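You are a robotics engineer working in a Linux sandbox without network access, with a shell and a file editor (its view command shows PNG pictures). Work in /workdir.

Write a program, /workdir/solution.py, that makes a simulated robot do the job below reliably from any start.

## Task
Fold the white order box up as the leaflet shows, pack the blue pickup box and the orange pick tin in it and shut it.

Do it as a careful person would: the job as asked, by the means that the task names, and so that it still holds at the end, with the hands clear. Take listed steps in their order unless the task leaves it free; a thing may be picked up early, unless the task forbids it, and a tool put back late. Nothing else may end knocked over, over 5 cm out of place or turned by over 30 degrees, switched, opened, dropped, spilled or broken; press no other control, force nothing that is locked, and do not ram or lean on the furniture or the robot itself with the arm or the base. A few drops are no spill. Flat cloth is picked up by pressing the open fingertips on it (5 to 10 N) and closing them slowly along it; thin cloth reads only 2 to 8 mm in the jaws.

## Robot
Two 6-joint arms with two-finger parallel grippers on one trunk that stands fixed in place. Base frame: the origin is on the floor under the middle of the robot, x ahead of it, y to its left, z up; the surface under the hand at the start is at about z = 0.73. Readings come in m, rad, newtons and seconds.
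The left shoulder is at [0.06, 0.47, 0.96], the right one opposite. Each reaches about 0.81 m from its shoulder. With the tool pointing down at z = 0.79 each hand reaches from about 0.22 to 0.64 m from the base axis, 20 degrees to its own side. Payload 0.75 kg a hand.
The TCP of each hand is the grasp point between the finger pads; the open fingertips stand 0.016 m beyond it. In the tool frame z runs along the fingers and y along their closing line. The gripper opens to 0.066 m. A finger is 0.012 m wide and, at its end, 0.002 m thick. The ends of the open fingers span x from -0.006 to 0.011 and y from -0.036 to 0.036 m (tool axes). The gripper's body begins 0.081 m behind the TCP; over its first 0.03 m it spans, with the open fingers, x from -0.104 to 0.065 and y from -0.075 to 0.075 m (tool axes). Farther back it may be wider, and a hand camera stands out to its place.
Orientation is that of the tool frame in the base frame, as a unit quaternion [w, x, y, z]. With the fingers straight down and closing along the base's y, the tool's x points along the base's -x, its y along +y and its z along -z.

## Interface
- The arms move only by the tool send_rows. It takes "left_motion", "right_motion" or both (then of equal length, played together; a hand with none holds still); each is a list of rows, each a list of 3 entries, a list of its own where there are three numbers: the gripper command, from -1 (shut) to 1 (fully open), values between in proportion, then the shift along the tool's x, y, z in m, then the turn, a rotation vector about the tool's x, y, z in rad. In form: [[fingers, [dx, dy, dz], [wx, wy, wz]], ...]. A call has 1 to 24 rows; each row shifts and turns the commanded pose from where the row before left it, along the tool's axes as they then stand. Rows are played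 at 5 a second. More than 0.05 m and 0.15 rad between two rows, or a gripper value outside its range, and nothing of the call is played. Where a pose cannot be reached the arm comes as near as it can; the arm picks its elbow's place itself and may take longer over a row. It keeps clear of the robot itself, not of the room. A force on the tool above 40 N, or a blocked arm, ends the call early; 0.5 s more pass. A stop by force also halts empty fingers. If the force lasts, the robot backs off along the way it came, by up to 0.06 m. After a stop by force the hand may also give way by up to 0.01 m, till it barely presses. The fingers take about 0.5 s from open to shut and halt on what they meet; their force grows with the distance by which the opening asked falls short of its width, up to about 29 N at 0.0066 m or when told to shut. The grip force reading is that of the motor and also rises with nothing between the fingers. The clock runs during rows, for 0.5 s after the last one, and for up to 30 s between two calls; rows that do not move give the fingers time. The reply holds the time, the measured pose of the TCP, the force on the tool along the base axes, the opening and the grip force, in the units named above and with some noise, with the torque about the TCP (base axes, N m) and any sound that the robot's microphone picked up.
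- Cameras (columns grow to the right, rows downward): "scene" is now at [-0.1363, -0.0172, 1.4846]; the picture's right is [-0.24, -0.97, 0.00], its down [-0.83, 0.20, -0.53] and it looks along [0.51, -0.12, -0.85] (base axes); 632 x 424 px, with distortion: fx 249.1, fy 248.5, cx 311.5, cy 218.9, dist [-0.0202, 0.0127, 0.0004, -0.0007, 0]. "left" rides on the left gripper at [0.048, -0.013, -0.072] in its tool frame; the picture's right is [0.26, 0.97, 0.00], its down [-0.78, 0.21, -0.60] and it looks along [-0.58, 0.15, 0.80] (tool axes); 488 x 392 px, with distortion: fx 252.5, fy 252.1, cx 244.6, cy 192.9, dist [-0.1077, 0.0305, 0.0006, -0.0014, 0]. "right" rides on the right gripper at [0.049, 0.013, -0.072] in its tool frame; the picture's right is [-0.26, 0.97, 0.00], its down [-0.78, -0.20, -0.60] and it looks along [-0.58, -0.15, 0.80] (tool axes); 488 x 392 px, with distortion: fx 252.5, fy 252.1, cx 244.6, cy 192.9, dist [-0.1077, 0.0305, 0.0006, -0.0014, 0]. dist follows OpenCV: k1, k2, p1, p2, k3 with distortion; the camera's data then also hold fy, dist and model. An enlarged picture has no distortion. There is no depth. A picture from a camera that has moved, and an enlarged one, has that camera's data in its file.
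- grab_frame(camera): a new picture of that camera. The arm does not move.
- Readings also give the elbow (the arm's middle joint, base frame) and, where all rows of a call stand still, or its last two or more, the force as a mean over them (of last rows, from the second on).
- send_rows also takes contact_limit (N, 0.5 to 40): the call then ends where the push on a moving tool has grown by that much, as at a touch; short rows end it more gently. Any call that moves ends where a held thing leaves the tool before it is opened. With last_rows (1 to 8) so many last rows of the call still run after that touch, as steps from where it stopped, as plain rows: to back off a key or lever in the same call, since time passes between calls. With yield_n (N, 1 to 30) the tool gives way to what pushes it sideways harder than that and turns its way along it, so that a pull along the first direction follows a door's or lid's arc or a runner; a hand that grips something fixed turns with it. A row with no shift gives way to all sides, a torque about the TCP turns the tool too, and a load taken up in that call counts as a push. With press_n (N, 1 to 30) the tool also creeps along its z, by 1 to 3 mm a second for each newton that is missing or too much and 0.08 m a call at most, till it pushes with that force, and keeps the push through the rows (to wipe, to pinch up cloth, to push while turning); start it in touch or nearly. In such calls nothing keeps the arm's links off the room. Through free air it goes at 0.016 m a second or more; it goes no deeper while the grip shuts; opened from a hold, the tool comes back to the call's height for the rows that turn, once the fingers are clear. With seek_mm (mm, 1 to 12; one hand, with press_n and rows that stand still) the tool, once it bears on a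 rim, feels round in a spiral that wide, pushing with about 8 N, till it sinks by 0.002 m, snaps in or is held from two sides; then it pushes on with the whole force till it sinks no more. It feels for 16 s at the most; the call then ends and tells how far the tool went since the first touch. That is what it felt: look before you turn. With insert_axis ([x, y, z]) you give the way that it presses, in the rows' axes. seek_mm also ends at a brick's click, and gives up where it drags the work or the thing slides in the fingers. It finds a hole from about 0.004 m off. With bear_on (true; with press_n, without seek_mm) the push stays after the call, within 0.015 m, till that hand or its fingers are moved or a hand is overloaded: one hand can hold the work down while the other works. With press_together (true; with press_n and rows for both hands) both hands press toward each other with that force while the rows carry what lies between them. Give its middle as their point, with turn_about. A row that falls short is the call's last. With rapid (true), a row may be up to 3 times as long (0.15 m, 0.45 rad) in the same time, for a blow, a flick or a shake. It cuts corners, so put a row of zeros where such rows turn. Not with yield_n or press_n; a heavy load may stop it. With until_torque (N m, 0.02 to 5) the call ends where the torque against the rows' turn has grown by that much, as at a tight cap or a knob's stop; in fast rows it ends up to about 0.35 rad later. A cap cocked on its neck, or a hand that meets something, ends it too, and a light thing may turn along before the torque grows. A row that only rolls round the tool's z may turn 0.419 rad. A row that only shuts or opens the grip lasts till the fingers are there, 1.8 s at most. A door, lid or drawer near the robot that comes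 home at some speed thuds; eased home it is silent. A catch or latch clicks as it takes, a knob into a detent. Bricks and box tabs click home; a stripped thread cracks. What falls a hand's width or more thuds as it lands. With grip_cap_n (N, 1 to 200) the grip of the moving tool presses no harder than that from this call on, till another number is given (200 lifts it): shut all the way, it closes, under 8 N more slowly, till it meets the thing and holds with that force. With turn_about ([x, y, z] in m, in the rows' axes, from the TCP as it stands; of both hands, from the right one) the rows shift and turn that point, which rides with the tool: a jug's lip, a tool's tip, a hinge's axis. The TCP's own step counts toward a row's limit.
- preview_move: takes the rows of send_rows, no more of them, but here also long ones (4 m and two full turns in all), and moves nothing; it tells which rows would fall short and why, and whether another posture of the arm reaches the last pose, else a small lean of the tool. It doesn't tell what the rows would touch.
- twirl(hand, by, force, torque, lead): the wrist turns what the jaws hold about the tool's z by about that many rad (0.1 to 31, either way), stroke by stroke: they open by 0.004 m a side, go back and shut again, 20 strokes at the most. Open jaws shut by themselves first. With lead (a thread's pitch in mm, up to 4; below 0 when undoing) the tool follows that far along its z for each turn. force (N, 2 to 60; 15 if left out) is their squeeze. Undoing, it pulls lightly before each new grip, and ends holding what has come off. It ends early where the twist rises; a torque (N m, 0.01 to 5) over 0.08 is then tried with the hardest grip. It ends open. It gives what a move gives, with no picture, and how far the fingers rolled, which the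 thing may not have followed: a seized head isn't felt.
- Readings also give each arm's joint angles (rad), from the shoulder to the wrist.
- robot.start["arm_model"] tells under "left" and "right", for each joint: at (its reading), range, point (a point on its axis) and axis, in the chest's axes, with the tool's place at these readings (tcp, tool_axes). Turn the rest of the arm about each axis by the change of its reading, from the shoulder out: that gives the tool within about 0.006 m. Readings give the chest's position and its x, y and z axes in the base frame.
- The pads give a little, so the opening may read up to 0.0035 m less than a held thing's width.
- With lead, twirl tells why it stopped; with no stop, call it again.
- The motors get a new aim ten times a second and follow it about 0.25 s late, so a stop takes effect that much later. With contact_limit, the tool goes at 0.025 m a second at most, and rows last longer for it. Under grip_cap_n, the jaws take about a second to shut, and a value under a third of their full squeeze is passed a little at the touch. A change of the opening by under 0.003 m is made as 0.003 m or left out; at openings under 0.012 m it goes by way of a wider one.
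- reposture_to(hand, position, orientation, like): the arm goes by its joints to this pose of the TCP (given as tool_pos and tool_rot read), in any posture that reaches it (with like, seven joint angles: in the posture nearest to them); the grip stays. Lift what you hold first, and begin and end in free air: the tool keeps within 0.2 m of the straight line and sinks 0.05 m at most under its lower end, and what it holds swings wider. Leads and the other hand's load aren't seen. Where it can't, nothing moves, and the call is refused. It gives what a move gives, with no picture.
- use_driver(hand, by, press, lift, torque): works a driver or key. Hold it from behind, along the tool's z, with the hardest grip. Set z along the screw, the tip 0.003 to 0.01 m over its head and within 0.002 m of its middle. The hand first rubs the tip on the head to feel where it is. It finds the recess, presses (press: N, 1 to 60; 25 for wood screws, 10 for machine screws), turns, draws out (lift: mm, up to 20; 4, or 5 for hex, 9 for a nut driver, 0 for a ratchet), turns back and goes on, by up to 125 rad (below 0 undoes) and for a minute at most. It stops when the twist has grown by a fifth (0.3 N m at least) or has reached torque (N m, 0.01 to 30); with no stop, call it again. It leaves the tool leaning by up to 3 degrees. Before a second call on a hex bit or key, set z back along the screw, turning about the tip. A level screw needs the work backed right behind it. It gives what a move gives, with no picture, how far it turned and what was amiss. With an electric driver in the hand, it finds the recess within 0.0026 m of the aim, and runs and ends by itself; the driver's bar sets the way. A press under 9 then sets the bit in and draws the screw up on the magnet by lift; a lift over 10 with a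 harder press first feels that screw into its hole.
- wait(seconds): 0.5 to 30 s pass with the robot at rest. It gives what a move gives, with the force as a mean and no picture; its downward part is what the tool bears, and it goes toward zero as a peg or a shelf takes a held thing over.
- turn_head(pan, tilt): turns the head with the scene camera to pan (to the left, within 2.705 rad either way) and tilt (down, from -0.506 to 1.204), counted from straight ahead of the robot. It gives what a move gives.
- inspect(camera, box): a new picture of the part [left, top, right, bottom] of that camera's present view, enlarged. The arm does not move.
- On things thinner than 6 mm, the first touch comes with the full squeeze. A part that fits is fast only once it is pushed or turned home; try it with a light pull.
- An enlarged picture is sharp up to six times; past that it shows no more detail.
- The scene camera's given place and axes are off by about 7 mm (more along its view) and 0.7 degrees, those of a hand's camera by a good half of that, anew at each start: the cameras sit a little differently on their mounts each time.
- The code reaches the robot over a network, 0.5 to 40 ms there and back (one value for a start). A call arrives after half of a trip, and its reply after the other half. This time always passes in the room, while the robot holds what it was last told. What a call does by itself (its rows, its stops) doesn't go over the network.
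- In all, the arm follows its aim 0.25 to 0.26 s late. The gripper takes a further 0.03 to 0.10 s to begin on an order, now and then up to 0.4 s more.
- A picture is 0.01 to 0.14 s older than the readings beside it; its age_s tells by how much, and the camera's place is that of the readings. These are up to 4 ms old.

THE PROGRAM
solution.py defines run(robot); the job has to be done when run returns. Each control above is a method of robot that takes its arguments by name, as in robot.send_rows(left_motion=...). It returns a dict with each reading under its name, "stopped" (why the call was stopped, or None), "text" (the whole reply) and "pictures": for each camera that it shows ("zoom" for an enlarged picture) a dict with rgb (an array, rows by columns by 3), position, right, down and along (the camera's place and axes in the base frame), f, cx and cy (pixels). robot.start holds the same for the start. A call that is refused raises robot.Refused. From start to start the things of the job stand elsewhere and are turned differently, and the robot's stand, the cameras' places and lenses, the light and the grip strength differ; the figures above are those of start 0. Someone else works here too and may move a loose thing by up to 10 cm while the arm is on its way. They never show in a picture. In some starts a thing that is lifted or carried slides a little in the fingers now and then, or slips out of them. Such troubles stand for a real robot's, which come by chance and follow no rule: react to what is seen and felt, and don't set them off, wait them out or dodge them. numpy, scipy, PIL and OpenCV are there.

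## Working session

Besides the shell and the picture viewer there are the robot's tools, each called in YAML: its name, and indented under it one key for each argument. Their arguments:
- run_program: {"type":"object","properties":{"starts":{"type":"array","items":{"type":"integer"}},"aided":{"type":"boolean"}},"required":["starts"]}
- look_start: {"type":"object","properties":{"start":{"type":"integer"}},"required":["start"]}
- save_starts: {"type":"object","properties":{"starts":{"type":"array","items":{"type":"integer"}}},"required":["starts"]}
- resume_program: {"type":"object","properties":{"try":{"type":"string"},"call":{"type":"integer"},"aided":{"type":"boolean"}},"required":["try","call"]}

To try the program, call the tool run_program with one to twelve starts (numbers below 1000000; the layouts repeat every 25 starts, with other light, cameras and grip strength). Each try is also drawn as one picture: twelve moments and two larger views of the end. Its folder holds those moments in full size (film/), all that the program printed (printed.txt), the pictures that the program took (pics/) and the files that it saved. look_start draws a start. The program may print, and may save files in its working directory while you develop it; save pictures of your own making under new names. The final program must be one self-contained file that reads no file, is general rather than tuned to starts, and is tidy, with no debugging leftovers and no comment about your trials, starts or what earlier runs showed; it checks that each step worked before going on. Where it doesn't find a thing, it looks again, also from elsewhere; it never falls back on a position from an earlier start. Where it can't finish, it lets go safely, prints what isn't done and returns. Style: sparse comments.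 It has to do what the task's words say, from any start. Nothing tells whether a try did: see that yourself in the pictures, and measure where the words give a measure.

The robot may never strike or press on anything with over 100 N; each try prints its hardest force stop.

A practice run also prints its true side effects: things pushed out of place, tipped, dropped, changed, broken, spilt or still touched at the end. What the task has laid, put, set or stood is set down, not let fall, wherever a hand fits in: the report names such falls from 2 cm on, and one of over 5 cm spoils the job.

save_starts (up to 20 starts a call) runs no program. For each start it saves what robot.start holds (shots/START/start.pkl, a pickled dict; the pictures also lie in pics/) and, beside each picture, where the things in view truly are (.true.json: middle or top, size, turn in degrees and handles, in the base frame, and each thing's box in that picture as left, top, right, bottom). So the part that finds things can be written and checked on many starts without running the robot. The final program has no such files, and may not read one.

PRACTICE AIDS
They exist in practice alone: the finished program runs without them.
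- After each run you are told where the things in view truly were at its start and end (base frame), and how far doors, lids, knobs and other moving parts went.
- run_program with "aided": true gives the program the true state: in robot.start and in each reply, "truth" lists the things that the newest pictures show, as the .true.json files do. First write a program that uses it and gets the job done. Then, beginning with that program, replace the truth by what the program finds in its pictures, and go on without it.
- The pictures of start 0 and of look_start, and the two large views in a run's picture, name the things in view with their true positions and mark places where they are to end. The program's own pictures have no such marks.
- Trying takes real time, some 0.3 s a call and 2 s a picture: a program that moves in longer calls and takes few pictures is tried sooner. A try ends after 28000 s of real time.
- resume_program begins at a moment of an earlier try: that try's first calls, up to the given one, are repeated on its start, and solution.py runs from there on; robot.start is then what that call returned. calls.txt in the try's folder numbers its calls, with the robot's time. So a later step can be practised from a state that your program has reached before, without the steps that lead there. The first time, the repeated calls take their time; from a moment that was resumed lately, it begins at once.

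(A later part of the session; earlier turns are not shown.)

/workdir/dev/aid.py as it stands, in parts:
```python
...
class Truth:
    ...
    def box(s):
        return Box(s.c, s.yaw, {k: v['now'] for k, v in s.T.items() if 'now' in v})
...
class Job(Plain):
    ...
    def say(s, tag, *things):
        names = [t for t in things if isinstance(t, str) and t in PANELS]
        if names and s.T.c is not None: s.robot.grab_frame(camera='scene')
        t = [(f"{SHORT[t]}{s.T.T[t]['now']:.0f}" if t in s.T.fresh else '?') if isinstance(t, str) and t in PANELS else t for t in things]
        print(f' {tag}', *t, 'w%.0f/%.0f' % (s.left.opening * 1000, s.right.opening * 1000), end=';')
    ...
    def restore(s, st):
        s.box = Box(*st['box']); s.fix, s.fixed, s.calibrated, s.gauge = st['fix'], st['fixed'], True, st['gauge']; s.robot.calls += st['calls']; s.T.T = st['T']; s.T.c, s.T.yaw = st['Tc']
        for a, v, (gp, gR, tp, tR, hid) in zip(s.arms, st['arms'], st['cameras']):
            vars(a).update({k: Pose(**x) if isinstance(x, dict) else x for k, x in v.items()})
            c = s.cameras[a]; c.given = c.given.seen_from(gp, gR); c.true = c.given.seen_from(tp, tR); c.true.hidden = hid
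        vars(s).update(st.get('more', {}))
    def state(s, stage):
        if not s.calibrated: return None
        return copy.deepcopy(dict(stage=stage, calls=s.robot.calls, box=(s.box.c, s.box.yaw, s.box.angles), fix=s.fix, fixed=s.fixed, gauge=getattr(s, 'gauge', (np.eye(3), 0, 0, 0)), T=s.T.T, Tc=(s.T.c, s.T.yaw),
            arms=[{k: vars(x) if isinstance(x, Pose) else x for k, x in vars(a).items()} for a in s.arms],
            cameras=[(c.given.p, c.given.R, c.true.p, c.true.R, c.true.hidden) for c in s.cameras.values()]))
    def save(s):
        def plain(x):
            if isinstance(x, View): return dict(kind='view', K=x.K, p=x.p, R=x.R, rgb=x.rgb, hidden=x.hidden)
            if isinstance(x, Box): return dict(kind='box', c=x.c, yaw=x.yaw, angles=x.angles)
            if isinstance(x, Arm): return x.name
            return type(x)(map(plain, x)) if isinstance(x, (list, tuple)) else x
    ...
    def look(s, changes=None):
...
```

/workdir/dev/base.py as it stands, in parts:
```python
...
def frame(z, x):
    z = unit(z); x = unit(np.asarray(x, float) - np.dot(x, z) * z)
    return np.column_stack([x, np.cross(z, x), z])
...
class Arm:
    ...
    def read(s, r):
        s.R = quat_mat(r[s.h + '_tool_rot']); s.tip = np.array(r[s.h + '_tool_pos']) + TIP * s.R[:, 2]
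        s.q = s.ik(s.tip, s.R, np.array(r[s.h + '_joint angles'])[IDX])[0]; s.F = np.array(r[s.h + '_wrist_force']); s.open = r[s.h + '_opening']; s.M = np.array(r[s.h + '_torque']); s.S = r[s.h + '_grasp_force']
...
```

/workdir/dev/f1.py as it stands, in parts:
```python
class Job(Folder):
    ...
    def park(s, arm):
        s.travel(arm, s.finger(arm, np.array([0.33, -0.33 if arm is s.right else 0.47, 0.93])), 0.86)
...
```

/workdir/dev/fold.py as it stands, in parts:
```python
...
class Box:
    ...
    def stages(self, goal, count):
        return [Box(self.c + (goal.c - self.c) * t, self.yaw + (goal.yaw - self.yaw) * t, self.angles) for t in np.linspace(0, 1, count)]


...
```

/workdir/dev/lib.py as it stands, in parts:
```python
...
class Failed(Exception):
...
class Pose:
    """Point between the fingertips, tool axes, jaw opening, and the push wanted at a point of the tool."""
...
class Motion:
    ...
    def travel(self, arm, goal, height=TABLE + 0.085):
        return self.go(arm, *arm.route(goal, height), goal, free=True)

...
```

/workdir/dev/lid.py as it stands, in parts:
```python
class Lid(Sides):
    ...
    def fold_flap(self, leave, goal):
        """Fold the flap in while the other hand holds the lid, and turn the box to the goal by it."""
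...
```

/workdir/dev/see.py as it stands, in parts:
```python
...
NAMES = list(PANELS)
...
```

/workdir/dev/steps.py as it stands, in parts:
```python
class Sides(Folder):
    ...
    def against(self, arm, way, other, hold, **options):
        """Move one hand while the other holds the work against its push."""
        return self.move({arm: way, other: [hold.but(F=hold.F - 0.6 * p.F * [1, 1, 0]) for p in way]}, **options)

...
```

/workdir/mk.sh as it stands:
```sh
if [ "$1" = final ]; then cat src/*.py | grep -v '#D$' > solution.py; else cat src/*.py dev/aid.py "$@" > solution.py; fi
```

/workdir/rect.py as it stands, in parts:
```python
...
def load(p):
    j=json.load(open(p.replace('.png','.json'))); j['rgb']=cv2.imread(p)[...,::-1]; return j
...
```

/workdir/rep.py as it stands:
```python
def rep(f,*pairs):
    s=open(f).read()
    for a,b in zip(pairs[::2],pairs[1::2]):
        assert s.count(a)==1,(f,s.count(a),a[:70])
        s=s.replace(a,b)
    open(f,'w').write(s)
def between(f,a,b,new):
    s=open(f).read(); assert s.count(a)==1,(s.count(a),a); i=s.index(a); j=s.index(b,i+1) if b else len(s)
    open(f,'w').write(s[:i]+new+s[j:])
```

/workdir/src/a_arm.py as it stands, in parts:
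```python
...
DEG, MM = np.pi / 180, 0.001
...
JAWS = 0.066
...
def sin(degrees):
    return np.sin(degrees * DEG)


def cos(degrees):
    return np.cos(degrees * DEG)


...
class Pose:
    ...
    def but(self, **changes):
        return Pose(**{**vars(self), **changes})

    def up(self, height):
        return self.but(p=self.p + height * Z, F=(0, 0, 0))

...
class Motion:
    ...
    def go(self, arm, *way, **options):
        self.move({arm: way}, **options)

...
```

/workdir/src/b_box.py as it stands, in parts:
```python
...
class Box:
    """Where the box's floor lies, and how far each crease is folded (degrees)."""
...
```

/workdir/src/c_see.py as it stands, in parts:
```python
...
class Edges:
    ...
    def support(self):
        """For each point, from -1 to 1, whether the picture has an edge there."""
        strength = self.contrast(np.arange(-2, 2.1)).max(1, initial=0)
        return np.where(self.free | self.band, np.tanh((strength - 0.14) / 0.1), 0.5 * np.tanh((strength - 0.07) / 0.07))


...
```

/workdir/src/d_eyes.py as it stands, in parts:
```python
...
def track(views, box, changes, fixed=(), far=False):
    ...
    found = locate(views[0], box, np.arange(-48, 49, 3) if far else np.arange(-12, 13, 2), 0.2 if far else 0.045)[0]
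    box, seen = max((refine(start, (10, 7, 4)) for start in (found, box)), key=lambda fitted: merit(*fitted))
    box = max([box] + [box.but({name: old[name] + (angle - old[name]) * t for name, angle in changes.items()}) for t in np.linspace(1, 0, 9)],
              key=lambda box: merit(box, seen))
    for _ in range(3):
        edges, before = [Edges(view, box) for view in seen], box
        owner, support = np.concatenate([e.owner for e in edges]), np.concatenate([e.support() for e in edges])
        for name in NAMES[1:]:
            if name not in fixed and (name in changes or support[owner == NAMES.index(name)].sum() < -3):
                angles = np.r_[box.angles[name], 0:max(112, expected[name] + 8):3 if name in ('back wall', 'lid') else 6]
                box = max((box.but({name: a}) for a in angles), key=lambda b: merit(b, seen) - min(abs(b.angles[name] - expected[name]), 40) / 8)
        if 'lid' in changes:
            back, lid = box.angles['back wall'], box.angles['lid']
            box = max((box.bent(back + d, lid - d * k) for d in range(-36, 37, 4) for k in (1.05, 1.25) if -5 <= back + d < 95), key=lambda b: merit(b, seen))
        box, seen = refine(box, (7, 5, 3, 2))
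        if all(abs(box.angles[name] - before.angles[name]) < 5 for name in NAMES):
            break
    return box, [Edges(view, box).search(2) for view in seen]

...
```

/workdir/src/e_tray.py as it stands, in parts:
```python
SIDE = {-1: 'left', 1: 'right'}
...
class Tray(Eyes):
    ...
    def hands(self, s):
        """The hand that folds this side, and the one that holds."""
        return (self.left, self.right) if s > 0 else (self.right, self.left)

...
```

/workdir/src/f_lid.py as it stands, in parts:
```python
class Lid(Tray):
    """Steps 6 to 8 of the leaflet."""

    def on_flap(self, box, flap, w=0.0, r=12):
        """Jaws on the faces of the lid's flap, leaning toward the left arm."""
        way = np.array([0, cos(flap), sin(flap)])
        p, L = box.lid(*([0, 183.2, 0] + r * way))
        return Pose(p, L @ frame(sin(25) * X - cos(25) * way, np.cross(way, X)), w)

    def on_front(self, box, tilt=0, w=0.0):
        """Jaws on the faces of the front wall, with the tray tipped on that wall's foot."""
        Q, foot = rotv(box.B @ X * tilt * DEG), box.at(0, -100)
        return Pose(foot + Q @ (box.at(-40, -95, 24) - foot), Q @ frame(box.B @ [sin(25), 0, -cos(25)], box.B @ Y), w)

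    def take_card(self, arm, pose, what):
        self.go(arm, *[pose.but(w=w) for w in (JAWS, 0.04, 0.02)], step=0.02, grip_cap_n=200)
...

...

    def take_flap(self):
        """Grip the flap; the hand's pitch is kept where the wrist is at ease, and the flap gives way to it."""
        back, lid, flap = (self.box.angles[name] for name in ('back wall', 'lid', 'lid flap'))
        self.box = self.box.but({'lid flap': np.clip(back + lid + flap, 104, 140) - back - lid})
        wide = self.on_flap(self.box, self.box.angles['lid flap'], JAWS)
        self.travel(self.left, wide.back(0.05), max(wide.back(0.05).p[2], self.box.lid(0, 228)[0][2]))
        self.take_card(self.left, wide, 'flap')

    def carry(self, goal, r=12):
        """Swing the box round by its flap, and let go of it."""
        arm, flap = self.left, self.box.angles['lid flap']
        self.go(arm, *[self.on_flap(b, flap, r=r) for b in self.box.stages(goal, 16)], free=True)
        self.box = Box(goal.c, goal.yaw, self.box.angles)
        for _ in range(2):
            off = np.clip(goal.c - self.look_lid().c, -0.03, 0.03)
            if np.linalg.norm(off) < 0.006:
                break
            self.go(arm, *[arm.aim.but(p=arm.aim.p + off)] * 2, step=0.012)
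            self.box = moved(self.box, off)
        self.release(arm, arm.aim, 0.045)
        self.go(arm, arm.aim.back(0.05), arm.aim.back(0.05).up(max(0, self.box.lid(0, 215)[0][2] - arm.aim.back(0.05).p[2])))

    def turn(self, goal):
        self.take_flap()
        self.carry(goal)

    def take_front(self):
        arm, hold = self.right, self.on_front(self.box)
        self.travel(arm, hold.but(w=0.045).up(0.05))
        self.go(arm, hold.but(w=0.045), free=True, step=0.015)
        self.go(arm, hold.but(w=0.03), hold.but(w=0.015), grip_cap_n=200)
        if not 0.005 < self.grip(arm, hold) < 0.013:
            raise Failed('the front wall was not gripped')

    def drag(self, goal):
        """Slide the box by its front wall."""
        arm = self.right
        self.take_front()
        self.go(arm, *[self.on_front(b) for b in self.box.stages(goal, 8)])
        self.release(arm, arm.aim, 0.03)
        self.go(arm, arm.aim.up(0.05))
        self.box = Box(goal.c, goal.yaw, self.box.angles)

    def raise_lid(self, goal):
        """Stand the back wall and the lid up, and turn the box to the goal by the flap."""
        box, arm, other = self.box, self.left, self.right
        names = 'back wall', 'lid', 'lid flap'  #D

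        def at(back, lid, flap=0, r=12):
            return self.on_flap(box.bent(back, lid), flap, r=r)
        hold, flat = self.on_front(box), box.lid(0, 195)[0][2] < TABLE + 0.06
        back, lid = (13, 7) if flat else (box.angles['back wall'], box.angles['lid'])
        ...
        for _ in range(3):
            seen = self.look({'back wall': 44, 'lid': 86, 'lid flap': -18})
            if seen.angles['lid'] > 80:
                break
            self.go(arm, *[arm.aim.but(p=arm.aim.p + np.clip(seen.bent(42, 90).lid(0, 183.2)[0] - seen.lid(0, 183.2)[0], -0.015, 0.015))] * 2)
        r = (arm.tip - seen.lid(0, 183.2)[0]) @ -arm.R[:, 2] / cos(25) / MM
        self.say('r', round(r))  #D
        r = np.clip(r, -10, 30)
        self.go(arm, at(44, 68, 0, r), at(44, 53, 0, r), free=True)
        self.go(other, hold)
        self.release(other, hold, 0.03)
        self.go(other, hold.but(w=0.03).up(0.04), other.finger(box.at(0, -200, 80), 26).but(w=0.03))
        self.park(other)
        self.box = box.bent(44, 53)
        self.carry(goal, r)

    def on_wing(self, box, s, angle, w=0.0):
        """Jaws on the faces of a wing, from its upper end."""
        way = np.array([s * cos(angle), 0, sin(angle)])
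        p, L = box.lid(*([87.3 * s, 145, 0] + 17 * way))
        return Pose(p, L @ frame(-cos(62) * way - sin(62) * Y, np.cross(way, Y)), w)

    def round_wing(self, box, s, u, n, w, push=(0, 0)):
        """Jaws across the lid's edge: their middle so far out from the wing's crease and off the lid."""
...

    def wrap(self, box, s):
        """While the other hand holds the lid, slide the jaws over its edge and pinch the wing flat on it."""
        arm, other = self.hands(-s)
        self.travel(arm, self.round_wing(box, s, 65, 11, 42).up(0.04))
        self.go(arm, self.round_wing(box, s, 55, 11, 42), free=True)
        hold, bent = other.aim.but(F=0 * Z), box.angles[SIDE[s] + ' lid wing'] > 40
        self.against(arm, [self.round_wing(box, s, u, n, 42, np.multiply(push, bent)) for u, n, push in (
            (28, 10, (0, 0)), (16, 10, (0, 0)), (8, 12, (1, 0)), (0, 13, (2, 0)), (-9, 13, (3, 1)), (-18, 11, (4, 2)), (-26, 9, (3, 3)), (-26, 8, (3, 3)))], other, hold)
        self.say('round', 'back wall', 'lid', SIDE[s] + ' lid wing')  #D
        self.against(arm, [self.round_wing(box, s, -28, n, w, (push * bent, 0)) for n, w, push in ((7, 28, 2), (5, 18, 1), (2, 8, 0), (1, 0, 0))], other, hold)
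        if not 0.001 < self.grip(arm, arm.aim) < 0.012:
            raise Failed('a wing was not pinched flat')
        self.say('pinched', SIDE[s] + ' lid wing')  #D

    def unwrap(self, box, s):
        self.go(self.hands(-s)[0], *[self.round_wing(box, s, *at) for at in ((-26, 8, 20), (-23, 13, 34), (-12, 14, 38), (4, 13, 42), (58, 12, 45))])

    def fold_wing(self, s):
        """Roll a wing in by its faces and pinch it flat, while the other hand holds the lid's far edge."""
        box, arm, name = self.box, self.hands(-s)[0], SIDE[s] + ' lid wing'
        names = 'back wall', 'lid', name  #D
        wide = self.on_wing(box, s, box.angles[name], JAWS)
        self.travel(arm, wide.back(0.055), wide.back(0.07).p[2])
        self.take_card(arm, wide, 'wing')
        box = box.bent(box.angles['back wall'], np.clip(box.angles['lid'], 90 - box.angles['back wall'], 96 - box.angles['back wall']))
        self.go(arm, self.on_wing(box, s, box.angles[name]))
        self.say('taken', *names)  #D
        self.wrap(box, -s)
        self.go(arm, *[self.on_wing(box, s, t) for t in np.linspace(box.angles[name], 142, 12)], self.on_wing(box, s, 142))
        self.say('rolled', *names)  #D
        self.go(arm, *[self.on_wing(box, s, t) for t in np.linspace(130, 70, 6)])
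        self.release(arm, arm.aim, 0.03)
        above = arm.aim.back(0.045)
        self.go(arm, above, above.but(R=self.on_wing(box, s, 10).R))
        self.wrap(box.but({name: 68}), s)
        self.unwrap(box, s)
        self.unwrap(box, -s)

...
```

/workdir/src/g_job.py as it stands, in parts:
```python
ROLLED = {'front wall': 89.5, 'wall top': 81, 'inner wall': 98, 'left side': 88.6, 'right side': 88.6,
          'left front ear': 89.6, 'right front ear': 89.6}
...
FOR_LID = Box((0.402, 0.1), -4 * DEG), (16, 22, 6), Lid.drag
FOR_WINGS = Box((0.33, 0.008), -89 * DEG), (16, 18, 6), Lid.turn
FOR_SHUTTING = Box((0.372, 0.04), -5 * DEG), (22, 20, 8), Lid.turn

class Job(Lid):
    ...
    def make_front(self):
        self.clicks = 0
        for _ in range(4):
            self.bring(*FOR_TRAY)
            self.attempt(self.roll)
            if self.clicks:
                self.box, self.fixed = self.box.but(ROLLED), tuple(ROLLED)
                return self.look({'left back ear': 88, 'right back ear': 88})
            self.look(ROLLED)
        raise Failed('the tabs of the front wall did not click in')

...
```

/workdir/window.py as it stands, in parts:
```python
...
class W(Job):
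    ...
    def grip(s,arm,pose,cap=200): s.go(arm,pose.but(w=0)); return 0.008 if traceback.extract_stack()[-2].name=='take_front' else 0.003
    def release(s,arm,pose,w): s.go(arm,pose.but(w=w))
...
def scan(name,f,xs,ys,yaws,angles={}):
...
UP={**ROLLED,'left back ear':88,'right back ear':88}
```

```bash
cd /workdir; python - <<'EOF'
import sys,pickle,numpy as np,cv2
np.set_printoptions(precision=0,suppress=True,linewidth=200)
from scipy.spatial.transform import Rotation as Rot
M=pickle.load(open('runs/082_start15/state.pkl','rb'))[1]
for n,w,stop,arms,b in M:
    if 548<=n<=566 or 726<=n<=741 or 690<=n<=704:
        a=b['angles']; back,lid=a['back wall'],a['lid']; lid=np.clip(lid,90-back,96-back)
        L=b['B']@Rot.from_euler('x',back+lid,degrees=True).as_matrix(); o=b['c']+b['B']@np.array([0,94.9+50*np.cos(np.radians(back)),1.5+50*np.sin(np.radians(back))])/1000
        t=''
        for h,(tip,R,op,sq,ap,aR,aw,F) in zip('lr',arms):
            t+=f" | {h} {L.T@(tip-o)*1000} d{L.T@(tip-ap)*1000} r{L.T@cv2.Rodrigues(R@aR.T)[0].ravel()*57.3} w{op*1000:.1f} g{sq:.0f} F{L.T@F}"
        print(n,w,t.replace('.  ',' ').replace('. ',' ').replace('.]',']'))
EOF
```

```text
548 fold_wing:1205  | l [-74 147 14] d[-0 2 3] r[ 0 -2 -2] w3.2 g30 F[ 0 -6 -2] | r [ 67 123 -8] d[ 8 -2 -9] r[-1 -1 0] w3.5 g30 F[-4 -0 -1]
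551 fold_wing:1207  | l [-91 149 14] d[ 2 4 -2] r[0 0 0] w1.8 g30 F[ 1 -2 -1] | r [ 61 124 -3] d[ 2 -1 -4] r[-1 -0 0] w2.1 g30 F[-2 -1 -2]
553 release:282  | l [-91 149 15] d[ 2 4 -1] r[ 1 -0 1] w29.7 g0 F[-1 -2 1] | r [ 61 124 -3] d[ 2 -1 -4] r[-0 -0 0] w1.8 g30 F[-1 0 -1]
555 fold_wing:1210  | l [-98 186 40] d[2 1 4] r[ 0 -0 -0] w29.7 g0 F[ 3 -7 -3] | r [ 61 124 -3] d[ 2 -1 -4] r[-0 -0 0] w1.8 g30 F[-2 -0 -1]
557 wrap:1180  | l [-148 167  14] d[4 2 3] r[-0 -1 0] w42.0 g0 F[ 0 -1 -2] | r [ 61 124 -3] d[ 2 -1 -4] r[-0 -0 0] w1.8 g30 F[-1 -0 -1]
559 wrap:1181  | l [-138 126  14] d[4 1 3] r[-0 -1 -0] w42.0 g0 F[-1 1 -1] | r [ 61 124 -3] d[ 2 -1 -4] r[-0 -0 0] w1.8 g30 F[-2 -0 -1]
561 wrap:1183  | l [-58 126  9] d[3 1 1] r[ 0 -0 0] w42.3 g1 F[-1 0 -1] | r [ 60 124 -3] d[ 1 -1 -4] r[ 0 -0 -0] w2.1 g30 F[-3 -1 2]
564 wrap:1186  | l [-58 125  2] d[2 0 1] r[ 0 -0 -0] w37.1 g29 F[-2 1 1] | r [ 60 123 -3] d[ 1 -2 -4] r[-0 -0 0] w2.4 g30 F[-1 -0 -1]
566 grip:275  | l [-57 125  2] d[2 0 1] r[ 0 -0 -0] w37.1 g29 F[-3 1 1] | r [ 60 123 -3] d[ 1 -2 -4] r[-0 -0 0] w2.4 g30 F[-0 0 -0]
691 fold_wing:1205  | l [-71 141 18] d[ 3 -4 7] r[-1 -2 -0] w2.1 g30 F[-3 1 -1] | r [ 62 122 -1] d[ 3 -3 -2] r[-0 -0 -0] w2.1 g31 F[-3 -2 -1]
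694 fold_wing:1207  | l [-94 142 17] d[-0 -3 1] r[-0 1 0] w1.8 g30 F[-1 2 1] | r [ 60 122 -0] d[ 1 -3 -1] r[-1 -0 -0] w1.8 g30 F[ 1 -2 0]
696 release:282  | l [-94 143 17] d[-0 -2 1] r[-0 0 0] w29.7 g0 F[-1 2 1] | r [ 60 122 -0] d[ 1 -3 -1] r[-0 -0 -0] w1.8 g30 F[ 1 -2 0]
698 fold_wing:1210  | l [-103 180  38] d[-2 -4 2] r[-1 0 -0] w29.7 g0 F[ 3 -5 -2] | r [ 60 122 -0] d[ 1 -3 -1] r[-1 -0 -0] w1.8 g30 F[-0 -2 -0]
700 wrap:1180  | l [-153 163  10] d[-1 -2 -1] r[-0 0 -1] w42.0 g0 F[ 0 3 -0] | r [ 60 122 -0] d[ 1 -3 -1] r[-1 -0 -0] w1.8 g30 F[-0 -2 -0]
702 wrap:1181  | l [-142 124  11] d[ 0 -1 0] r[-0 0 0] w42.0 g0 F[-0 -0 0] | r [ 60 122 -0] d[ 1 -3 -1] r[-0 -0 -0] w1.8 g30 F[ 1 -2 1]
704 wrap:1183  | l [-63 124  6] d[-2 -1 -2] r[-0 1 -0] w42.0 g1 F[ 1 0 -1] | r [ 59 122  1] d[-1 -3 -0] r[-0 0 -0] w1.8 g30 F[-3 -3 2]
727 grip:275  | l [-474 176 146] d[ 1 1 -0] r[ 0 -0 0] w63.3 g0 F[-1 -0 0] | r [106 141 -1] d[ 1 -4 4] r[-1 0 0] w1.8 g30 F[-1 -2 -1]
729 fold_wing:1202  | l [-474 176 146] d[ 1 1 -0] r[ 0 -0 0] w63.3 g0 F[-1 -0 0] | r [105 143  2] d[ 1 -2 2] r[-1 -0 -0] w1.8 g30 F[ 0 -0 -0]
732 wrap:1180  | l [-154 161  14] d[-2 -4 3] r[-1 0 -1] w42.3 g0 F[ 1 1 -1] | r [105 143  3] d[ 1 -2 3] r[-0 -0 -0] w1.8 g30 F[1 0 0]
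734 wrap:1181  | l [-143 124  12] d[-0 -1 1] r[-1 0 -0] w42.3 g0 F[ 1 -0 -1] | r [105 143  3] d[ 1 -2 3] r[-0 -0 0] w1.8 g30 F[1 1 1]
736 wrap:1183  | l [-61 128  6] d[ 1 3 -2] r[0 1 0] w42.7 g1 F[-0 -0 -0] | r [101 144  8] d[-3 -1 8] r[-1 1 -0] w1.8 g30 F[-1 -1 0]
739 wrap:1186  | l [-58 127  2] d[1 2 1] r[0 0 0] w36.4 g30 F[-2 -1 1] | r [104 144  6] d[-1 -1 5] r[-0 1 0] w1.8 g30 F[ 1 1 -1]
741 grip:275  | l [-58 127  2] d[1 2 1] r[0 0 0] w36.4 g30 F[-3 -0 2] | r [104 145  5] d[-1 -0 5] r[-0 1 0] w1.8 g30 F[ 1 2 -1]
```

View /workdir/runs/082_start15/film.png

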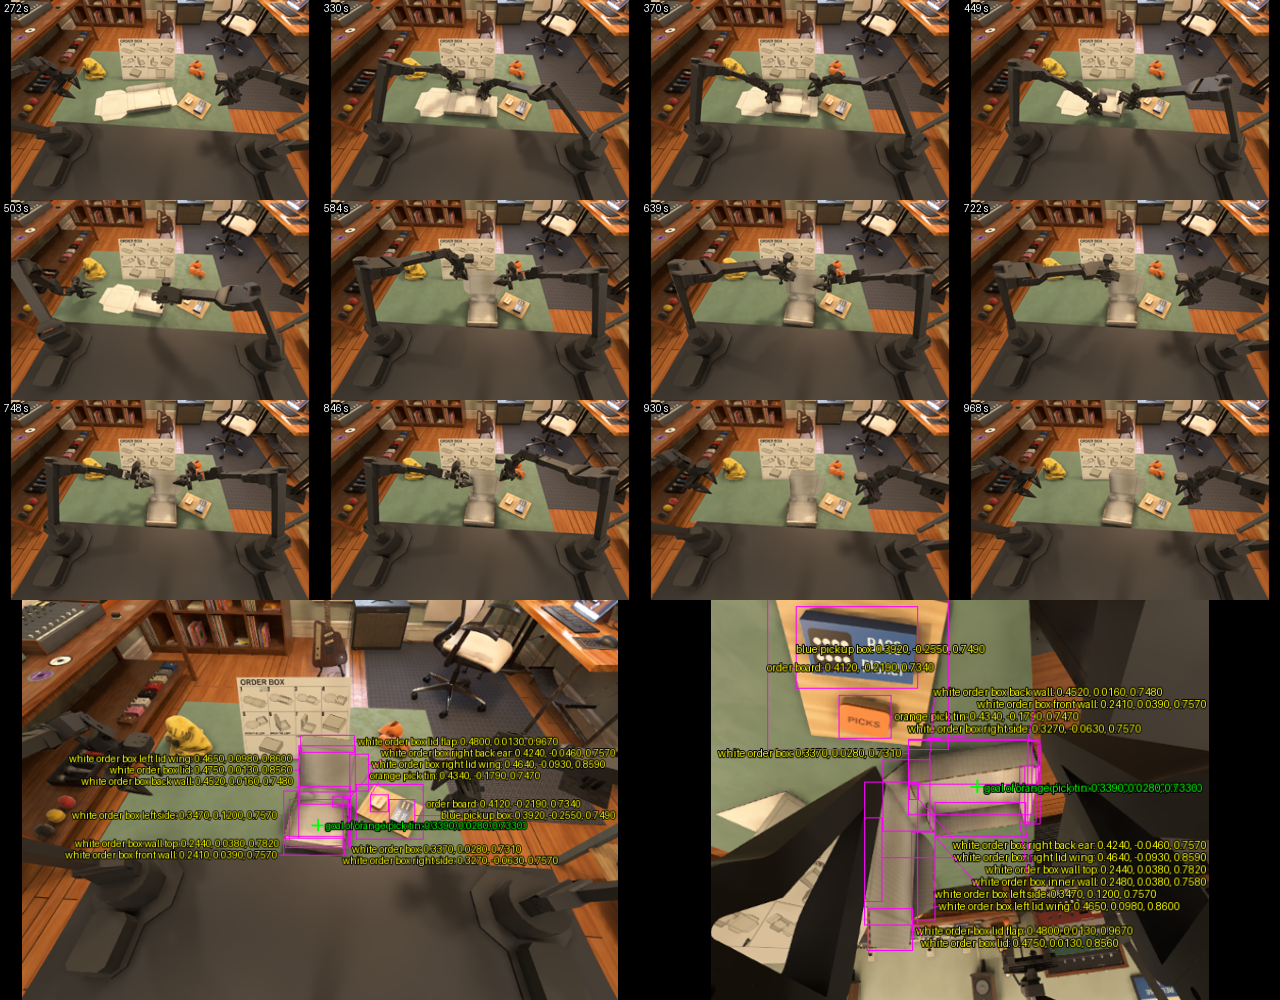

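```bash
cd /workdir && cat > v/p.py <<'EOF'
from rep import *
between('src/f_lid.py','    def wrap(self','    def fold_wing(self','''    def wrap(self, box, s):
        """While the other hand holds the lid, slide the jaws over its edge and pinch the wing flat on it."""
        arm, other = self.hands(-s)
        self.travel(arm, self.round_wing(box, s, 65, 10, 42).up(0.04))
        self.go(arm, self.round_wing(box, s, 55, 10, 42), free=True)
        hold, bent = other.aim.but(F=0 * Z), box.angles[SIDE[s] + ' lid wing'] > 40
        # The front fingertip stays on the wing's face: taken by its edge, the wing would prop the jaws open.
        self.against(arm, [self.round_wing(box, s, u, n, w, (push * bent, 0)) for u, n, w, push in (
            (28, 10, 42, 0), (16, 10, 42, 0), (6, 10, 42, 1), (-3, 10, 42, 2), (-6, 11, 34, 2), (-7, 11, 32, 2), (-8, 11, 30, 3),
            (-13, 10, 26, 3), (-19, 8, 21, 3), (-25, 5, 15, 3), (-28, 2, 0, 1), (-28, 1, 0, 0))], other, hold)
        if not 0.001 < self.grip(arm, arm.aim) < 0.012:
            raise Failed(f'a wing was not pinched flat (jaws at {arm.opening:.4f})')
        self.say('pinched', SIDE[s] + ' lid wing')  #D

    def unwrap(self, box, s):
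        self.go(self.hands(-s)[0], *[self.round_wing(box, s, *at) for at in ((-28, 7, 20), (-28, 14, 42), *[(-26, 22, 64)] * 3, (58, 22, 64))])

''')
between('src/f_lid.py','    def take_flap(self','    def raise_lid(self','''    def take_flap(self):
        """Grip the flap; the hand's pitch is kept where the wrist is at ease, and flap and lid give way to it."""
        back, lid, flap = (self.box.angles[name] for name in ('back wall', 'lid', 'lid flap'))
        pitch = np.clip(back + lid + flap, 104, 140)
        wide = self.on_flap(self.box, pitch - back - lid, JAWS)
        self.travel(self.left, wide.back(0.05), max(wide.back(0.05).p[2], self.box.lid(0, 228)[0][2]))
        self.take_card(self.left, wide, 'flap')
        self.box = self.box.bent(*HUNG) if flap < 20 else self.box
        self.box = self.box.but({'lid flap': pitch - self.box.angles['back wall'] - self.box.angles['lid']})
        self.go(self.left, self.on_flap(self.box, self.box.angles['lid flap']), step=0.015)

    def carry(self, goal, r=12):
        """Swing the box round by its flap, and let go of it."""
        arm, flap = self.left, self.box.angles['lid flap']
        self.go(arm, *[self.on_flap(b, flap, r=r) for b in self.box.stages(goal, 16)], free=True)
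        self.box = Box(goal.c, goal.yaw, self.box.angles)
        self.release(arm, arm.aim, 0.05)
        self.go(arm, arm.aim.back(0.05), arm.aim.back(0.05).up(max(0, self.box.lid(0, 215)[0][2] - arm.aim.back(0.05).p[2])))
        self.box = self.box.bent(42, 47)

    def take_wall(self, hold, thick):
        arm = self.right
        self.travel(arm, hold.but(w=0.04).up(0.05))
        self.go(arm, hold.but(w=0.04), free=True, step=0.015)
        self.go(arm, hold.but(w=0.03), hold.but(w=0.015), grip_cap_n=200)
        if not 0.4 * thick < self.grip(arm, hold) < thick + 0.004:
            raise Failed('a wall was not gripped')

    def drag(self, goal):
        """Slide the box by the wall that faces the right arm; a long way round it goes by its flap."""
        if abs(goal.yaw - self.box.yaw) > 30 * DEG and self.box.angles['lid'] > 30:
            self.take_flap()
            return self.carry(goal)
        arm, front = self.right, self.box.yaw > -45 * DEG
        way = [self.on_front(b) if front else Pose(b.at(91.5, -20, 26), b.B @ frame([0, sin(10), -cos(10)], -X), 0.0) for b in self.box.stages(goal, 8)]
        self.take_wall(way[0], 0.009 if front else 0.003)
        self.go(arm, *way, way[-1], free=True)
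        self.release(arm, arm.aim, 0.03)
        self.go(arm, arm.aim.up(0.05))
        self.box = Box(goal.c, goal.yaw, self.box.angles)

''')
rep('src/f_lid.py',"        self.take_front()\n","        self.take_wall(hold, 0.009)\n",
"at(44, 68, 0, r), at(44, 53, 0, r), free=True)","at(46, 68, 0, r), at(*HUNG, 0, r), free=True)",
"self.box = box.bent(44, 53)","self.box = box.bent(*HUNG)",
"class Lid(Tray):","# The back wall's and the lid's angles while the box is held by its flat flap.\nHUNG = 51, 52\n\n\nclass Lid(Tray):")
rep('src/g_job.py',"(16, 18, 6), Lid.turn","(16, 18, 6), Lid.drag","(22, 20, 8), Lid.turn","(22, 20, 8), Lid.drag",
"""                self.box, self.fixed = self.box.but(ROLLED), tuple(ROLLED)
                return self.look({'left back ear': 88, 'right back ear': 88})
""","""                self.box, self.fixed = self.box.but(ROLLED), (*ROLLED, 'left back ear', 'right back ear')
                return self.look()
""")
rep('src/d_eyes.py',"""            if name not in fixed and (name in changes or support[owner == NAMES.index(name)].sum() < -3):
                angles = np.r_[box.angles[name], 0:max(112, expected[name] + 8):3 if name in ('back wall', 'lid') else 6]
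""","""            if name not in fixed and (name in changes or len(views) > 2 and support[owner == NAMES.index(name)].sum() < -3):
                hinged = name in ('back wall', 'lid')
                angles = np.r_[box.angles[name], 0:max(old[name], expected[name], 0 if hinged else 92) + 20:3 if hinged else 6]
""")
rep('dev/aid.py',"return dict(kind='view', K=x.K, p=x.p, R=x.R, rgb=x.rgb, hidden=x.hidden)","return dict(kind='view', K=x.K, p=x.p, R=x.R, rgb=cv2.imencode('.jpg', x.rgb[..., ::-1], [cv2.IMWRITE_JPEG_QUALITY, 97, cv2.IMWRITE_JPEG_SAMPLING_FACTOR, cv2.IMWRITE_JPEG_SAMPLING_FACTOR_444])[1], hidden=cv2.imencode('.png', x.hidden)[1])",
"s.fix, s.fixed, s.calibrated, s.gauge = st['fix'], st['fixed'],","s.fix, s.fixed, s.calibrated, s.gauge = st['fix'], st['fixed'] and (*ROLLED, 'left back ear', 'right back ear'),")
EOF
PYTHONPATH=. python v/p.py && sh mk.sh && python mock.py 10 | cut -c1-200 | grep -E "UNRE|TOO|Err|FAIL|line|Not done|start"; rm -f log.pkl state.pkl; cat dev/u1.py; cat window.py | head -60; cat v/w1.py; python -c "import cv2; print(cv2.__version__, cv2.IMWRITE_JPEG_SAMPLING_FACTOR_444)"
```

```text
UNR == start 10
import sys,pickle,json,glob,time
for f in sorted(glob.glob('src/[a-d]*.py')): exec(open(f).read())
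np.set_printoptions(precision=2, suppress=True, linewidth=200)
def load(p):
    j=json.load(open(p.replace('.png','.json'))); j['rgb']=cv2.imread(p)[...,::-1]; return j
def overlay(view,e,k=2):
    im=cv2.resize(view.rgb[...,::-1],None,fx=k,fy=k,interpolation=cv2.INTER_CUBIC)
    for xy,w,o,fr in zip(e.xy,e.weight,e.off,e.free):
        cv2.circle(im,tuple(np.int32((xy*k+(k-1)/2)*4)),5,((0,255,0) if fr else (255,255,0)) if w>0.2 and abs(o)<1.2 else (0,0,255),-1,shift=2)
    return im
SHORT = {n: ''.join(w[0] for w in n.split()).upper() for n in NAMES}
def unplain(x):
    if isinstance(x,dict) and x.get('kind')=='view':
        v=View(dict(f=x['K'][0,0],fy=x['K'][1,1],cx=x['K'][0,2],cy=x['K'][1,2],position=x['p'],right=x['R'][:,0],down=x['R'][:,1],along=x['R'][:,2],rgb=x['rgb'])); v.hidden=x['hidden']; return v
    if isinstance(x,dict) and x.get('kind')=='box': return Box(x['c'],x['yaw'],x['angles'])
    return type(x)(map(unplain,x)) if isinstance(x,(list,tuple)) else x
def looks(run,tag='look'):
    for d in sorted(glob.glob(f'runs/{run}*')):
        L=pickle.load(open(d+'/log.pkl','rb')); cal=[i for i,e in enumerate(L) if e[0]=='cal']
        for i,e in enumerate(L):
            if e[0]==tag and (not cal or i>cal[0]): yield d[5:],i,unplain(e)
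def overlay(view,e,k=1.5):
    im=cv2.resize(view.rgb[...,::-1],None,fx=k,fy=k,interpolation=cv2.INTER_CUBIC)
    for xy,s,fr,b in zip(e.xy,e.support(),e.free,e.band):
        cv2.circle(im,tuple(np.int32((xy*k+(k-1)/2)*4)),4,((0,255,0) if fr else (255,0,255) if b else (255,255,0)) if s>0 else (0,0,255),-1,shift=2)
    return im
def sheet(ims,n=2):
    while len(ims)%n: ims.append(ims[0]*0)
    cv2.imwrite('v/m.png',np.vstack([np.hstack(ims[i:i+n]) for i in range(0,len(ims),n)]))
import sys,pickle,glob,traceback
exec(compile(''.join(open(f).read() for f in sorted(glob.glob('src/*.py'))),'<s>','exec'))
DENSE=np.array([[x,y,z] for xs,y0,zs in (((-25,0,19),75,(-97,-124)),((45,62),22,(-86,-108)),((-53,-80,-107),30,(-121,-156)),((-38,0,32),35,(-150,-183,-216,-250)),((-15,15),20,(-40,)),((0,),2,(0,))) for x in xs for y in np.linspace(-y0,y0,2+y0//20) for z in zs])/1000
class R: start=pickle.load(open('shots/10/start.pkl','rb'))
class W(Job):
    def __init__(s,box):
        Motion.__init__(s,R); s.box=box; s.worst={}; s.far=0; s.fixed=()
        for a in s.arms: a.aim=a.home
    def bad(s,k,v):
        if v<s.worst.get(k,(9,))[0]: s.worst[k]=(v,[f.lineno for f in traceback.extract_stack(limit=7) if f.filename=='<s>' and f.name not in ('go','against','travel','both','release','pinch','unpinch')][-1:])
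    def move(s,ways,step=0.035,turn=0.125,free=False,**o):
        rows={}
        for arm,way in ways.items():
            rows[arm],a=[],arm.aim
            for b in way:
                c=int(np.ceil(max(np.linalg.norm(b.p-a.p)/0.04,np.linalg.norm(logr(a.R.T@b.R))/0.2,1)-1e-6)); rows[arm]+=[a.toward(b,(i+1)/c) for i in range(c)]; a=b
        for i in range(max(map(len,rows.values()),default=0)):
            for arm,way in rows.items():
                if i>=len(way): continue
                p=arm.aim=way[i]; q,reach=arm.ik(p.p,p.R); arm.tip,arm.R,arm.opening,arm.squeeze=p.p,p.R,max(p.w,0.003),15
                J=arm.fk(q)[2]; qc=q+J.T@np.r_[p.F,np.cross(p.R@p.at,p.F)]/STIFFNESS; hull=p.p+HULL@p.R.T; c=arm.fk(qc); hc=c[0]+HULL@c[1].T; n=arm.name[0].upper()
                s.bad(n+'r',(0.6-max(reach,arm.ik(*c[:2])[1]))/0.01); m=np.minimum(qc-LOW,HIGH-qc); s.bad(n+'j%d'%(m.argmin()+1),m.min()/0.02); s.bad(n+'s',(q[4]-0.15)/0.05)
                s.bad(n+'p',np.maximum(hc[:,0]-0.2,hc[:,2]-0.84).min()/0.01); s.far=max(s.far,hull[:,0].max())
            A,B=[a.aim.p+DENSE@a.aim.R.T for a in s.arms]
            s.bad('g',(np.sqrt(((A[:,None]-B[None])**2).sum(2).min())-0.012)/0.01)
        s.clicks+=0.3*(s.clicks>0 or o.get('step')==0.007 or step==0.007)
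    def say(s,*a): pass
    def grip(s,arm,pose,cap=200): s.go(arm,pose.but(w=0)); return 0.008 if traceback.extract_stack()[-2].name=='take_front' else 0.003
    def release(s,arm,pose,w): s.go(arm,pose.but(w=w))
    def look(s,changes=None): s.box=s.box.but(changes or {}); return s.box
def scan(name,f,xs,ys,yaws,angles={}):
    print(name,xs)
    for yaw in yaws:
        for y in ys:
            out=[]
            for x in xs:
                w=W(Box((x,y),yaw*DEG,angles)); f(w)
                k=min(w.worst,key=lambda k:w.worst[k][0]); out.append('%4.1f%-3s:%-4s'%(w.worst[k][0],k,w.worst[k][1][0] if w.worst[k][1] else ''))
            print(' %3d %.2f'%(yaw,y),''.join(out))
def finger_cloud(w):
    P=[]
    for s in (1,-1):
        for d in (0,8,16,26,36,46,55,70,85,97):
            hx=min(5+0.344*d,23); y0=w/2/MM+0.087*min(d,30); y1=w/2/MM+min(2+0.445*d,27)
            P+=[(x,s*y,-d) for x in (-hx,0,hx) for y in (y0,y1)]
    return np.array(P)/1000
def cloud(p): return p.p+np.vstack([DENSE,finger_cloud(p.w)])@p.R.T
def box_gap(box,P,names=None):
    R,t=fold(box.angles); Q=(P-box.c)@box.B/MM; out={}
    for i,n in enumerate(NAMES):
        if names and n not in names: continue
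        L=(Q-t[i])@R[i]; o=np.float32(PANELS[n][3]); near=np.abs(L[:,2])<40
        out[n]=min([np.hypot(max(-cv2.pointPolygonTest(o,(float(a),float(b)),True),0),c) for a,b,c in L[near]]+[40])-1.5
    return out
UP={**ROLLED,'left back ear':88,'right back ear':88}
exec(open('window.py').read())
scan('raise',lambda w:(w.raise_lid(FOR_WINGS[0]),w.park()),(.37,.385,.40,.415,.43),(0.075,0.125),(-9,3),UP)
scan('raise2',lambda w:(w.raise_lid(FOR_WINGS[0]),w.park()),(.37,.385,.40,.415,.43),(0.1,),(-3,),{**UP,'back wall':44,'lid':10})
scan('roll2',lambda w:(w.roll(),w.park()),(.383,.40),(0.095,0.125),(-6,0),{'front wall':45,'wall top':45,'inner wall':50,'left side':70,'right side':70})
scan('shift',lambda w:(w.shift(FOR_TRAY[0],FOR_TRAY[3]),w.park()),(.38,.43,.45),(0.09,0.14),(-6,16),{})
scan('shut',lambda w:(w.shut(),w.park()),(.35,.372,.394),(0.02,0.06),(-13,3),{})
4.12.0 1118481
```

```bash
cd /workdir && sed -i "s/rgb=x\['rgb'\])); v.hidden=x\['hidden'\]/rgb=cv2.imdecode(x['rgb'],1)[...,::-1])); v.hidden=cv2.imdecode(x['hidden'],0)/" dev/u1.py && sed -i "s/return 0.008 if traceback.extract_stack()\[-2\].name=='take_front'/return 0.006 if traceback.extract_stack()[-2].name=='take_wall'/" window.py && cat > v/w1.py <<'EOF'
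exec(open('window.py').read())
A={**UP,'back wall':42,'lid':46}
for s in (-1,1): scan('wing%d'%s,lambda w:(w.fold_wing(s),w.park()),(.30,.315,.33,.345,.36),(-0.01,0.026),(-95,-83),A)
scan('flap',lambda w:(w.fold_flap(),w.carry(FOR_SHUTTING[0]),w.park()),(.30,.315,.33,.345,.36),(-0.01,0.026),(-95,-83),A)
scan('drag',lambda w:(w.drag(FOR_WINGS[0]),w.park()),(.28,.30,.33,.36,.39),(-0.03,0.05),(-105,-70),A)
scan('drag2',lambda w:(w.drag(FOR_SHUTTING[0]),w.park()),(.31,.34,.37,.40,.43),(0.0,0.1),(-25,15),A)
EOF
python v/w1.py
```

```text
wing-1 (0.3, 0.315, 0.33, 0.345, 0.36)
 -95 -0.01  0.9Lr :1208 0.1Lr :1208-0.7Lr :1208-1.5Lr :1208-2.4Lr :1208
 -95 0.03  3.8Lr :1208 3.0Lr :1208 2.2Lr :1208 1.3Lr :1208 0.4Lr :1208
 -83 -0.01  1.9Lr :1208 1.1Lr :1208 0.3Lr :1208-0.6Lr :1208-1.4Lr :1208
 -83 0.03  4.8Lr :1208 4.0Lr :1208 3.1Lr :1208 2.2Lr :1208 1.3Lr :1208
wing1 (0.3, 0.315, 0.33, 0.345, 0.36)
 -95 -0.01  3.3Rr :1208 2.5Rr :1208 1.7Rr :1208 0.8Rr :1208-0.1Rr :1208
 -95 0.03  0.4Rr :1208-0.4Rr :1208-1.2Rr :1208-2.0Rr :1208-2.9Rr :1208
 -83 -0.01  2.4Rr :1208 1.6Rr :1208 0.7Rr :1208-0.1Rr :1208-1.0Rr :1208
 -83 0.03 -0.6Rr :1208-1.4Rr :1208-2.2Rr :1208-3.0Rr :1208-3.8Rr :1208
flap (0.3, 0.315, 0.33, 0.345, 0.36)
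 -95 -0.01  0.3Lp :1225 1.0Lr :1225-0.0Lr :1225-1.0Lr :1225-2.0Lr :1225
 -95 0.03  0.3Lp :1225 1.6Lp :1225 2.3Lp :1225 1.3Lr :1225 0.2Lr :1225
 -83 -0.01  0.3Lp :1225 0.3Lp :1225 1.6Lp :1225 1.9Lr :1225 0.9Lr :1225
 -83 0.03  0.3Lp :1225 0.3Lp :1225 1.6Lp :1225 2.4Lp :1225 3.1Lr :1225
drag (0.28, 0.3, 0.33, 0.36, 0.39)
 -105 -0.03 -1.0Rp :1125-1.0Rp :1125 0.8Rp :1112 3.1Rp :1125 3.1Rp :1125
 -105 0.05 -1.0Rp :1125-1.0Rp :1112 0.8Rp :1112 3.1Rp :1125 3.1Rp :1125
 -70 -0.03  1.2Rp :1112 2.9Rp :1125 3.1Rp :1125 3.1Rp :1125 3.1Rp :1125
 -70 0.05  1.2Rp :1112 2.9Rp :1125 3.1Rp :1125 3.1Rp :1125 3.1Rp :1125
drag2 (0.31, 0.34, 0.37, 0.4, 0.43)
 -25 0.00 -3.4Rp :1112-3.0Rp :1112-0.8Rp :1112 1.9Rp :1125 2.1Rp :1127
 -25 0.10 -3.4Rp :1125-3.0Rp :1112-0.8Rp :1112 1.9Rp :1125 1.9Rr :1111
  15 0.00 -0.8Rp :1112 2.1Rp :1127 2.1Rp :1127 2.1Rp :1127 2.1Rp :1127
  15 0.10 -0.8Rp :1112 2.1Rp :1127 2.1Rp :1127 2.1Rp :1127 2.1Rp :1127
```

```bash
cd /workdir && cat > v/p.py <<'EOF'
from rep import *
rep('src/f_lid.py',"""        way = [self.on_front(b) if front else Pose(b.at(91.5, -20, 26), b.B @ frame([0, sin(10), -cos(10)], -X), 0.0) for b in self.box.stages(goal, 8)]
""","""        spot, hand = ((-15, -95, 26), frame([sin(5), 0, -cos(5)], Y)) if front else ((91.5, 0, 26), frame(-Z, X))
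        way = [Pose(b.at(*spot), b.B @ hand, 0.0) for b in self.box.stages(goal, 8)]
""","[87.3 * s, 145, 0]","[87.3 * s, 140, 0]",
"np.clip(box.angles['lid'], 90 - box.angles['back wall'], 96 - box.angles['back wall'])","98 - box.angles['back wall']")
rep('src/g_job.py',"Box((0.33, 0.008), -89 * DEG), (16, 18, 6)","Box((0.328, 0.01), -89 * DEG), (13, 13, 4.5)")
EOF
PYTHONPATH=. python v/p.py; sed -i 's/(.30,.315,.33,.345,.36),(-0.01,0.026),(-95,-83)/(.30,.315,.33,.345,.36),(-0.003,0.023),(-93.5,-84.5)/' v/w1.py; echo "scan('drag3',lambda w:(w.drag(FOR_LID[0]),w.park()),(.36,.38,.40,.42,.44),(0.06,0.13),(-15,8),UP)" >> v/w1.py; python v/w1.py; cat src/*.py | sed -n '1208p;1225p'
```

```text
wing-1 (0.3, 0.315, 0.33, 0.345, 0.36)
 -93 -0.00  4.4Lr :1209 3.7Lr :1209 3.0Lr :1209 2.2Lr :1209 1.4Lr :1209
 -93 0.02  5.7Ls :1209 5.9Ls :1209 5.2Lr :1209 4.4Lr :1209 3.5Lr :1209
 -84 -0.00  4.6Lr :1209 3.9Lr :1209 3.2Lr :1209 2.4Lr :1209 1.6Lr :1209
 -84 0.02  5.6Ls :1209 5.8Ls :1209 5.3Lr :1209 4.5Lr :1209 3.7Lr :1209
wing1 (0.3, 0.315, 0.33, 0.345, 0.36)
 -93 -0.00  5.1Rr :1209 4.4Rr :1209 3.6Rr :1209 2.9Rr :1209 2.1Rr :1209
 -93 0.02  2.8Rr :1209 2.2Rr :1209 1.4Rr :1209 0.7Rr :1209-0.1Rr :1209
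 -84 -0.00  4.9Rr :1209 4.2Rr :1209 3.5Rr :1209 2.7Rr :1209 1.9Rr :1209
 -84 0.02  2.7Rr :1209 2.0Rr :1209 1.3Rr :1209 0.5Rr :1209-0.2Rr :1209
flap (0.3, 0.315, 0.33, 0.345, 0.36)
 -93 -0.00  0.3Lp :1226 1.4Lp :1226 0.8Lr :1226-0.2Lr :1226-1.2Lr :1226
 -93 0.02  0.3Lp :1226 1.4Lp :1226 2.3Lp :1226 1.5Lr :1226 0.4Lr :1226
 -84 -0.00  0.3Lp :1226 0.3Lp :1226 1.8Lp :1226 2.0Lr :1226 1.0Lr :1226
 -84 0.02  0.3Lp :1226 0.3Lp :1226 1.8Lp :1226 2.5Lp :1226 2.6Lr :1226
drag (0.28, 0.3, 0.33, 0.36, 0.39)
 -105 -0.03  1.3Rp :1112 3.3Rp :1112 3.7Rp :1126 3.7Rp :1112 3.7Rp :1126
 -105 0.05  1.3Rp :1112 3.3Rp :1112 3.7Rp :1126 3.7Rp :1112 3.7Rp :1126
 -70 -0.03  3.7Rp :1126 3.7Rp :1126 3.7Rp :1126 3.7Rp :1126 3.7Rp :1126
 -70 0.05  3.7Rp :1126 3.7Rp :1126 3.7Rp :1126 3.7Rp :1126 3.3Rr :1111
drag2 (0.31, 0.34, 0.37, 0.4, 0.43)
 -25 0.00 -0.4Rp :1112 1.4Rp :1112 4.2Rp :1112 7.2Rp :1126 7.6Rp :1126
 -25 0.10 -0.4Rp :1112 1.4Rp :1112 4.2Rp :1112 2.9Rr :1111 1.4Rr :1111
  15 0.00  4.6Rp :1112 7.6Rp :1112 7.6Rp :1126 7.6Rp :1126 7.5Rr :1111
  15 0.10  4.6Rp :1112 5.1Rr :1111 3.5Rr :1111 1.8Rr :1111 0.1Rr :1111
drag3 (0.36, 0.38, 0.4, 0.42, 0.44)
 -15 0.06  2.7Rr :289  2.7Rr :289  2.7Rr :289  2.7Rr :289  2.7Rr :289 
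 -15 0.13  2.4Rr :1111 1.5Rr :1111 0.6Rr :1111-0.4Rr :1111-5.9Rj2:1112
   8 0.06  2.7Rr :289  2.7Rr :289  2.7Rr :289  2.7Rr :289  2.7Rr :289 
   8 0.13  2.0Rr :1111 1.0Rr :1111-0.1Rr :1111-5.9Rj2:1112-5.9Rj2:1112
        self.wrap(box, -s)
        for way in (np.linspace(start, start + 20, 4), np.r_[np.linspace(start + 28, 116, 9), 116], np.linspace(105, 52, 5)):
```

```bash
cd /workdir && cat > v/p.py <<'EOF'
from rep import *
rep('src/f_lid.py',"""        spot, hand = ((-15, -95, 26), frame([sin(5), 0, -cos(5)], Y)) if front else ((91.5, 0, 26), frame(-Z, X))
        way = [Pose(b.at(*spot), b.B @ hand, 0.0) for b in self.box.stages(goal, 8)]
""","""        grips = [((u, -95, 25), frame([sin(lean), 0, -cos(lean)], Y)) for u, lean in ((-15, 5), (-40, 25))] if front else [((91.5, 0, 26), frame(-Z, X))]
        way = max(([Pose(b.at(*spot), b.B @ hand, 0.0) for b in self.box.stages(goal, 8)] for spot, hand in grips), key=arm.room)
""","np.linspace(start, start + 20, 4), np.r_[np.linspace(start + 28, 116, 9), 116]","np.linspace(start + 15, start + 25, 3), np.r_[np.linspace(start + 33, 116, 9), 116]")
EOF
PYTHONPATH=. python v/p.py; python v/w1.py | sed -n '11,15p;21,30p'; sh mk.sh && python mock.py 10 | cut -c1-200 | grep -E "UNRE|TOO|Err|FAIL|line|Not done|start"; rm -f log.pkl state.pkl
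```

```text
flap (0.3, 0.315, 0.33, 0.345, 0.36)
 -93 -0.00  0.1Lp :1226 1.4Lp :1226 2.3Lp :1226 2.4Lr :1082 1.4Lr :1082
 -93 0.02  0.1Lp :1226 1.4Lp :1226 2.3Lp :1226 3.4Lp :1226 3.1Lr :1082
 -84 -0.00  0.1Lp :1226 0.4Lp :1226 1.8Lp :1226 2.5Lp :1226 3.3Lr :1082
 -84 0.02  0.1Lp :1226 0.4Lp :1226 1.8Lp :1226 2.5Lp :1226 3.8Lp :1226
drag2 (0.31, 0.34, 0.37, 0.4, 0.43)
 -25 0.00 -0.5Rp :1112 1.4Rp :1112 4.2Rp :1112 7.2Rp :1126 7.6Rp :1128
 -25 0.10 -0.5Rp :1112 1.4Rp :1112 4.2Rp :1112 2.9Rr :1111 1.9Rr :1111
  15 0.00  4.6Rp :1112 7.6Rp :1112 7.6Rp :1128 7.6Rp :1128 7.5Rr :1111
  15 0.10  4.6Rp :1112 5.1Rr :1111 2.1Rp :1128 2.1Rp :1128 2.1Rp :1128
drag3 (0.36, 0.38, 0.4, 0.42, 0.44)
 -15 0.06  2.7Rr :289  2.7Rr :289  3.3Rp :1112 5.2Rp :1126 5.2Rp :1128
 -15 0.13  2.4Rr :1111 1.3Rp :1112 2.3Rr :1111 1.6Rr :1111 0.9Rr :1111
   8 0.06  3.0Rp :1112 5.0Rp :1111 5.2Rp :1128 5.2Rp :1128 5.2Rp :1128
   8 0.13  3.0Rp :1112 5.0Rp :1111 5.2Rp :1128 5.1Rr :1111 4.2Rr :1111
UNR == start 10
```

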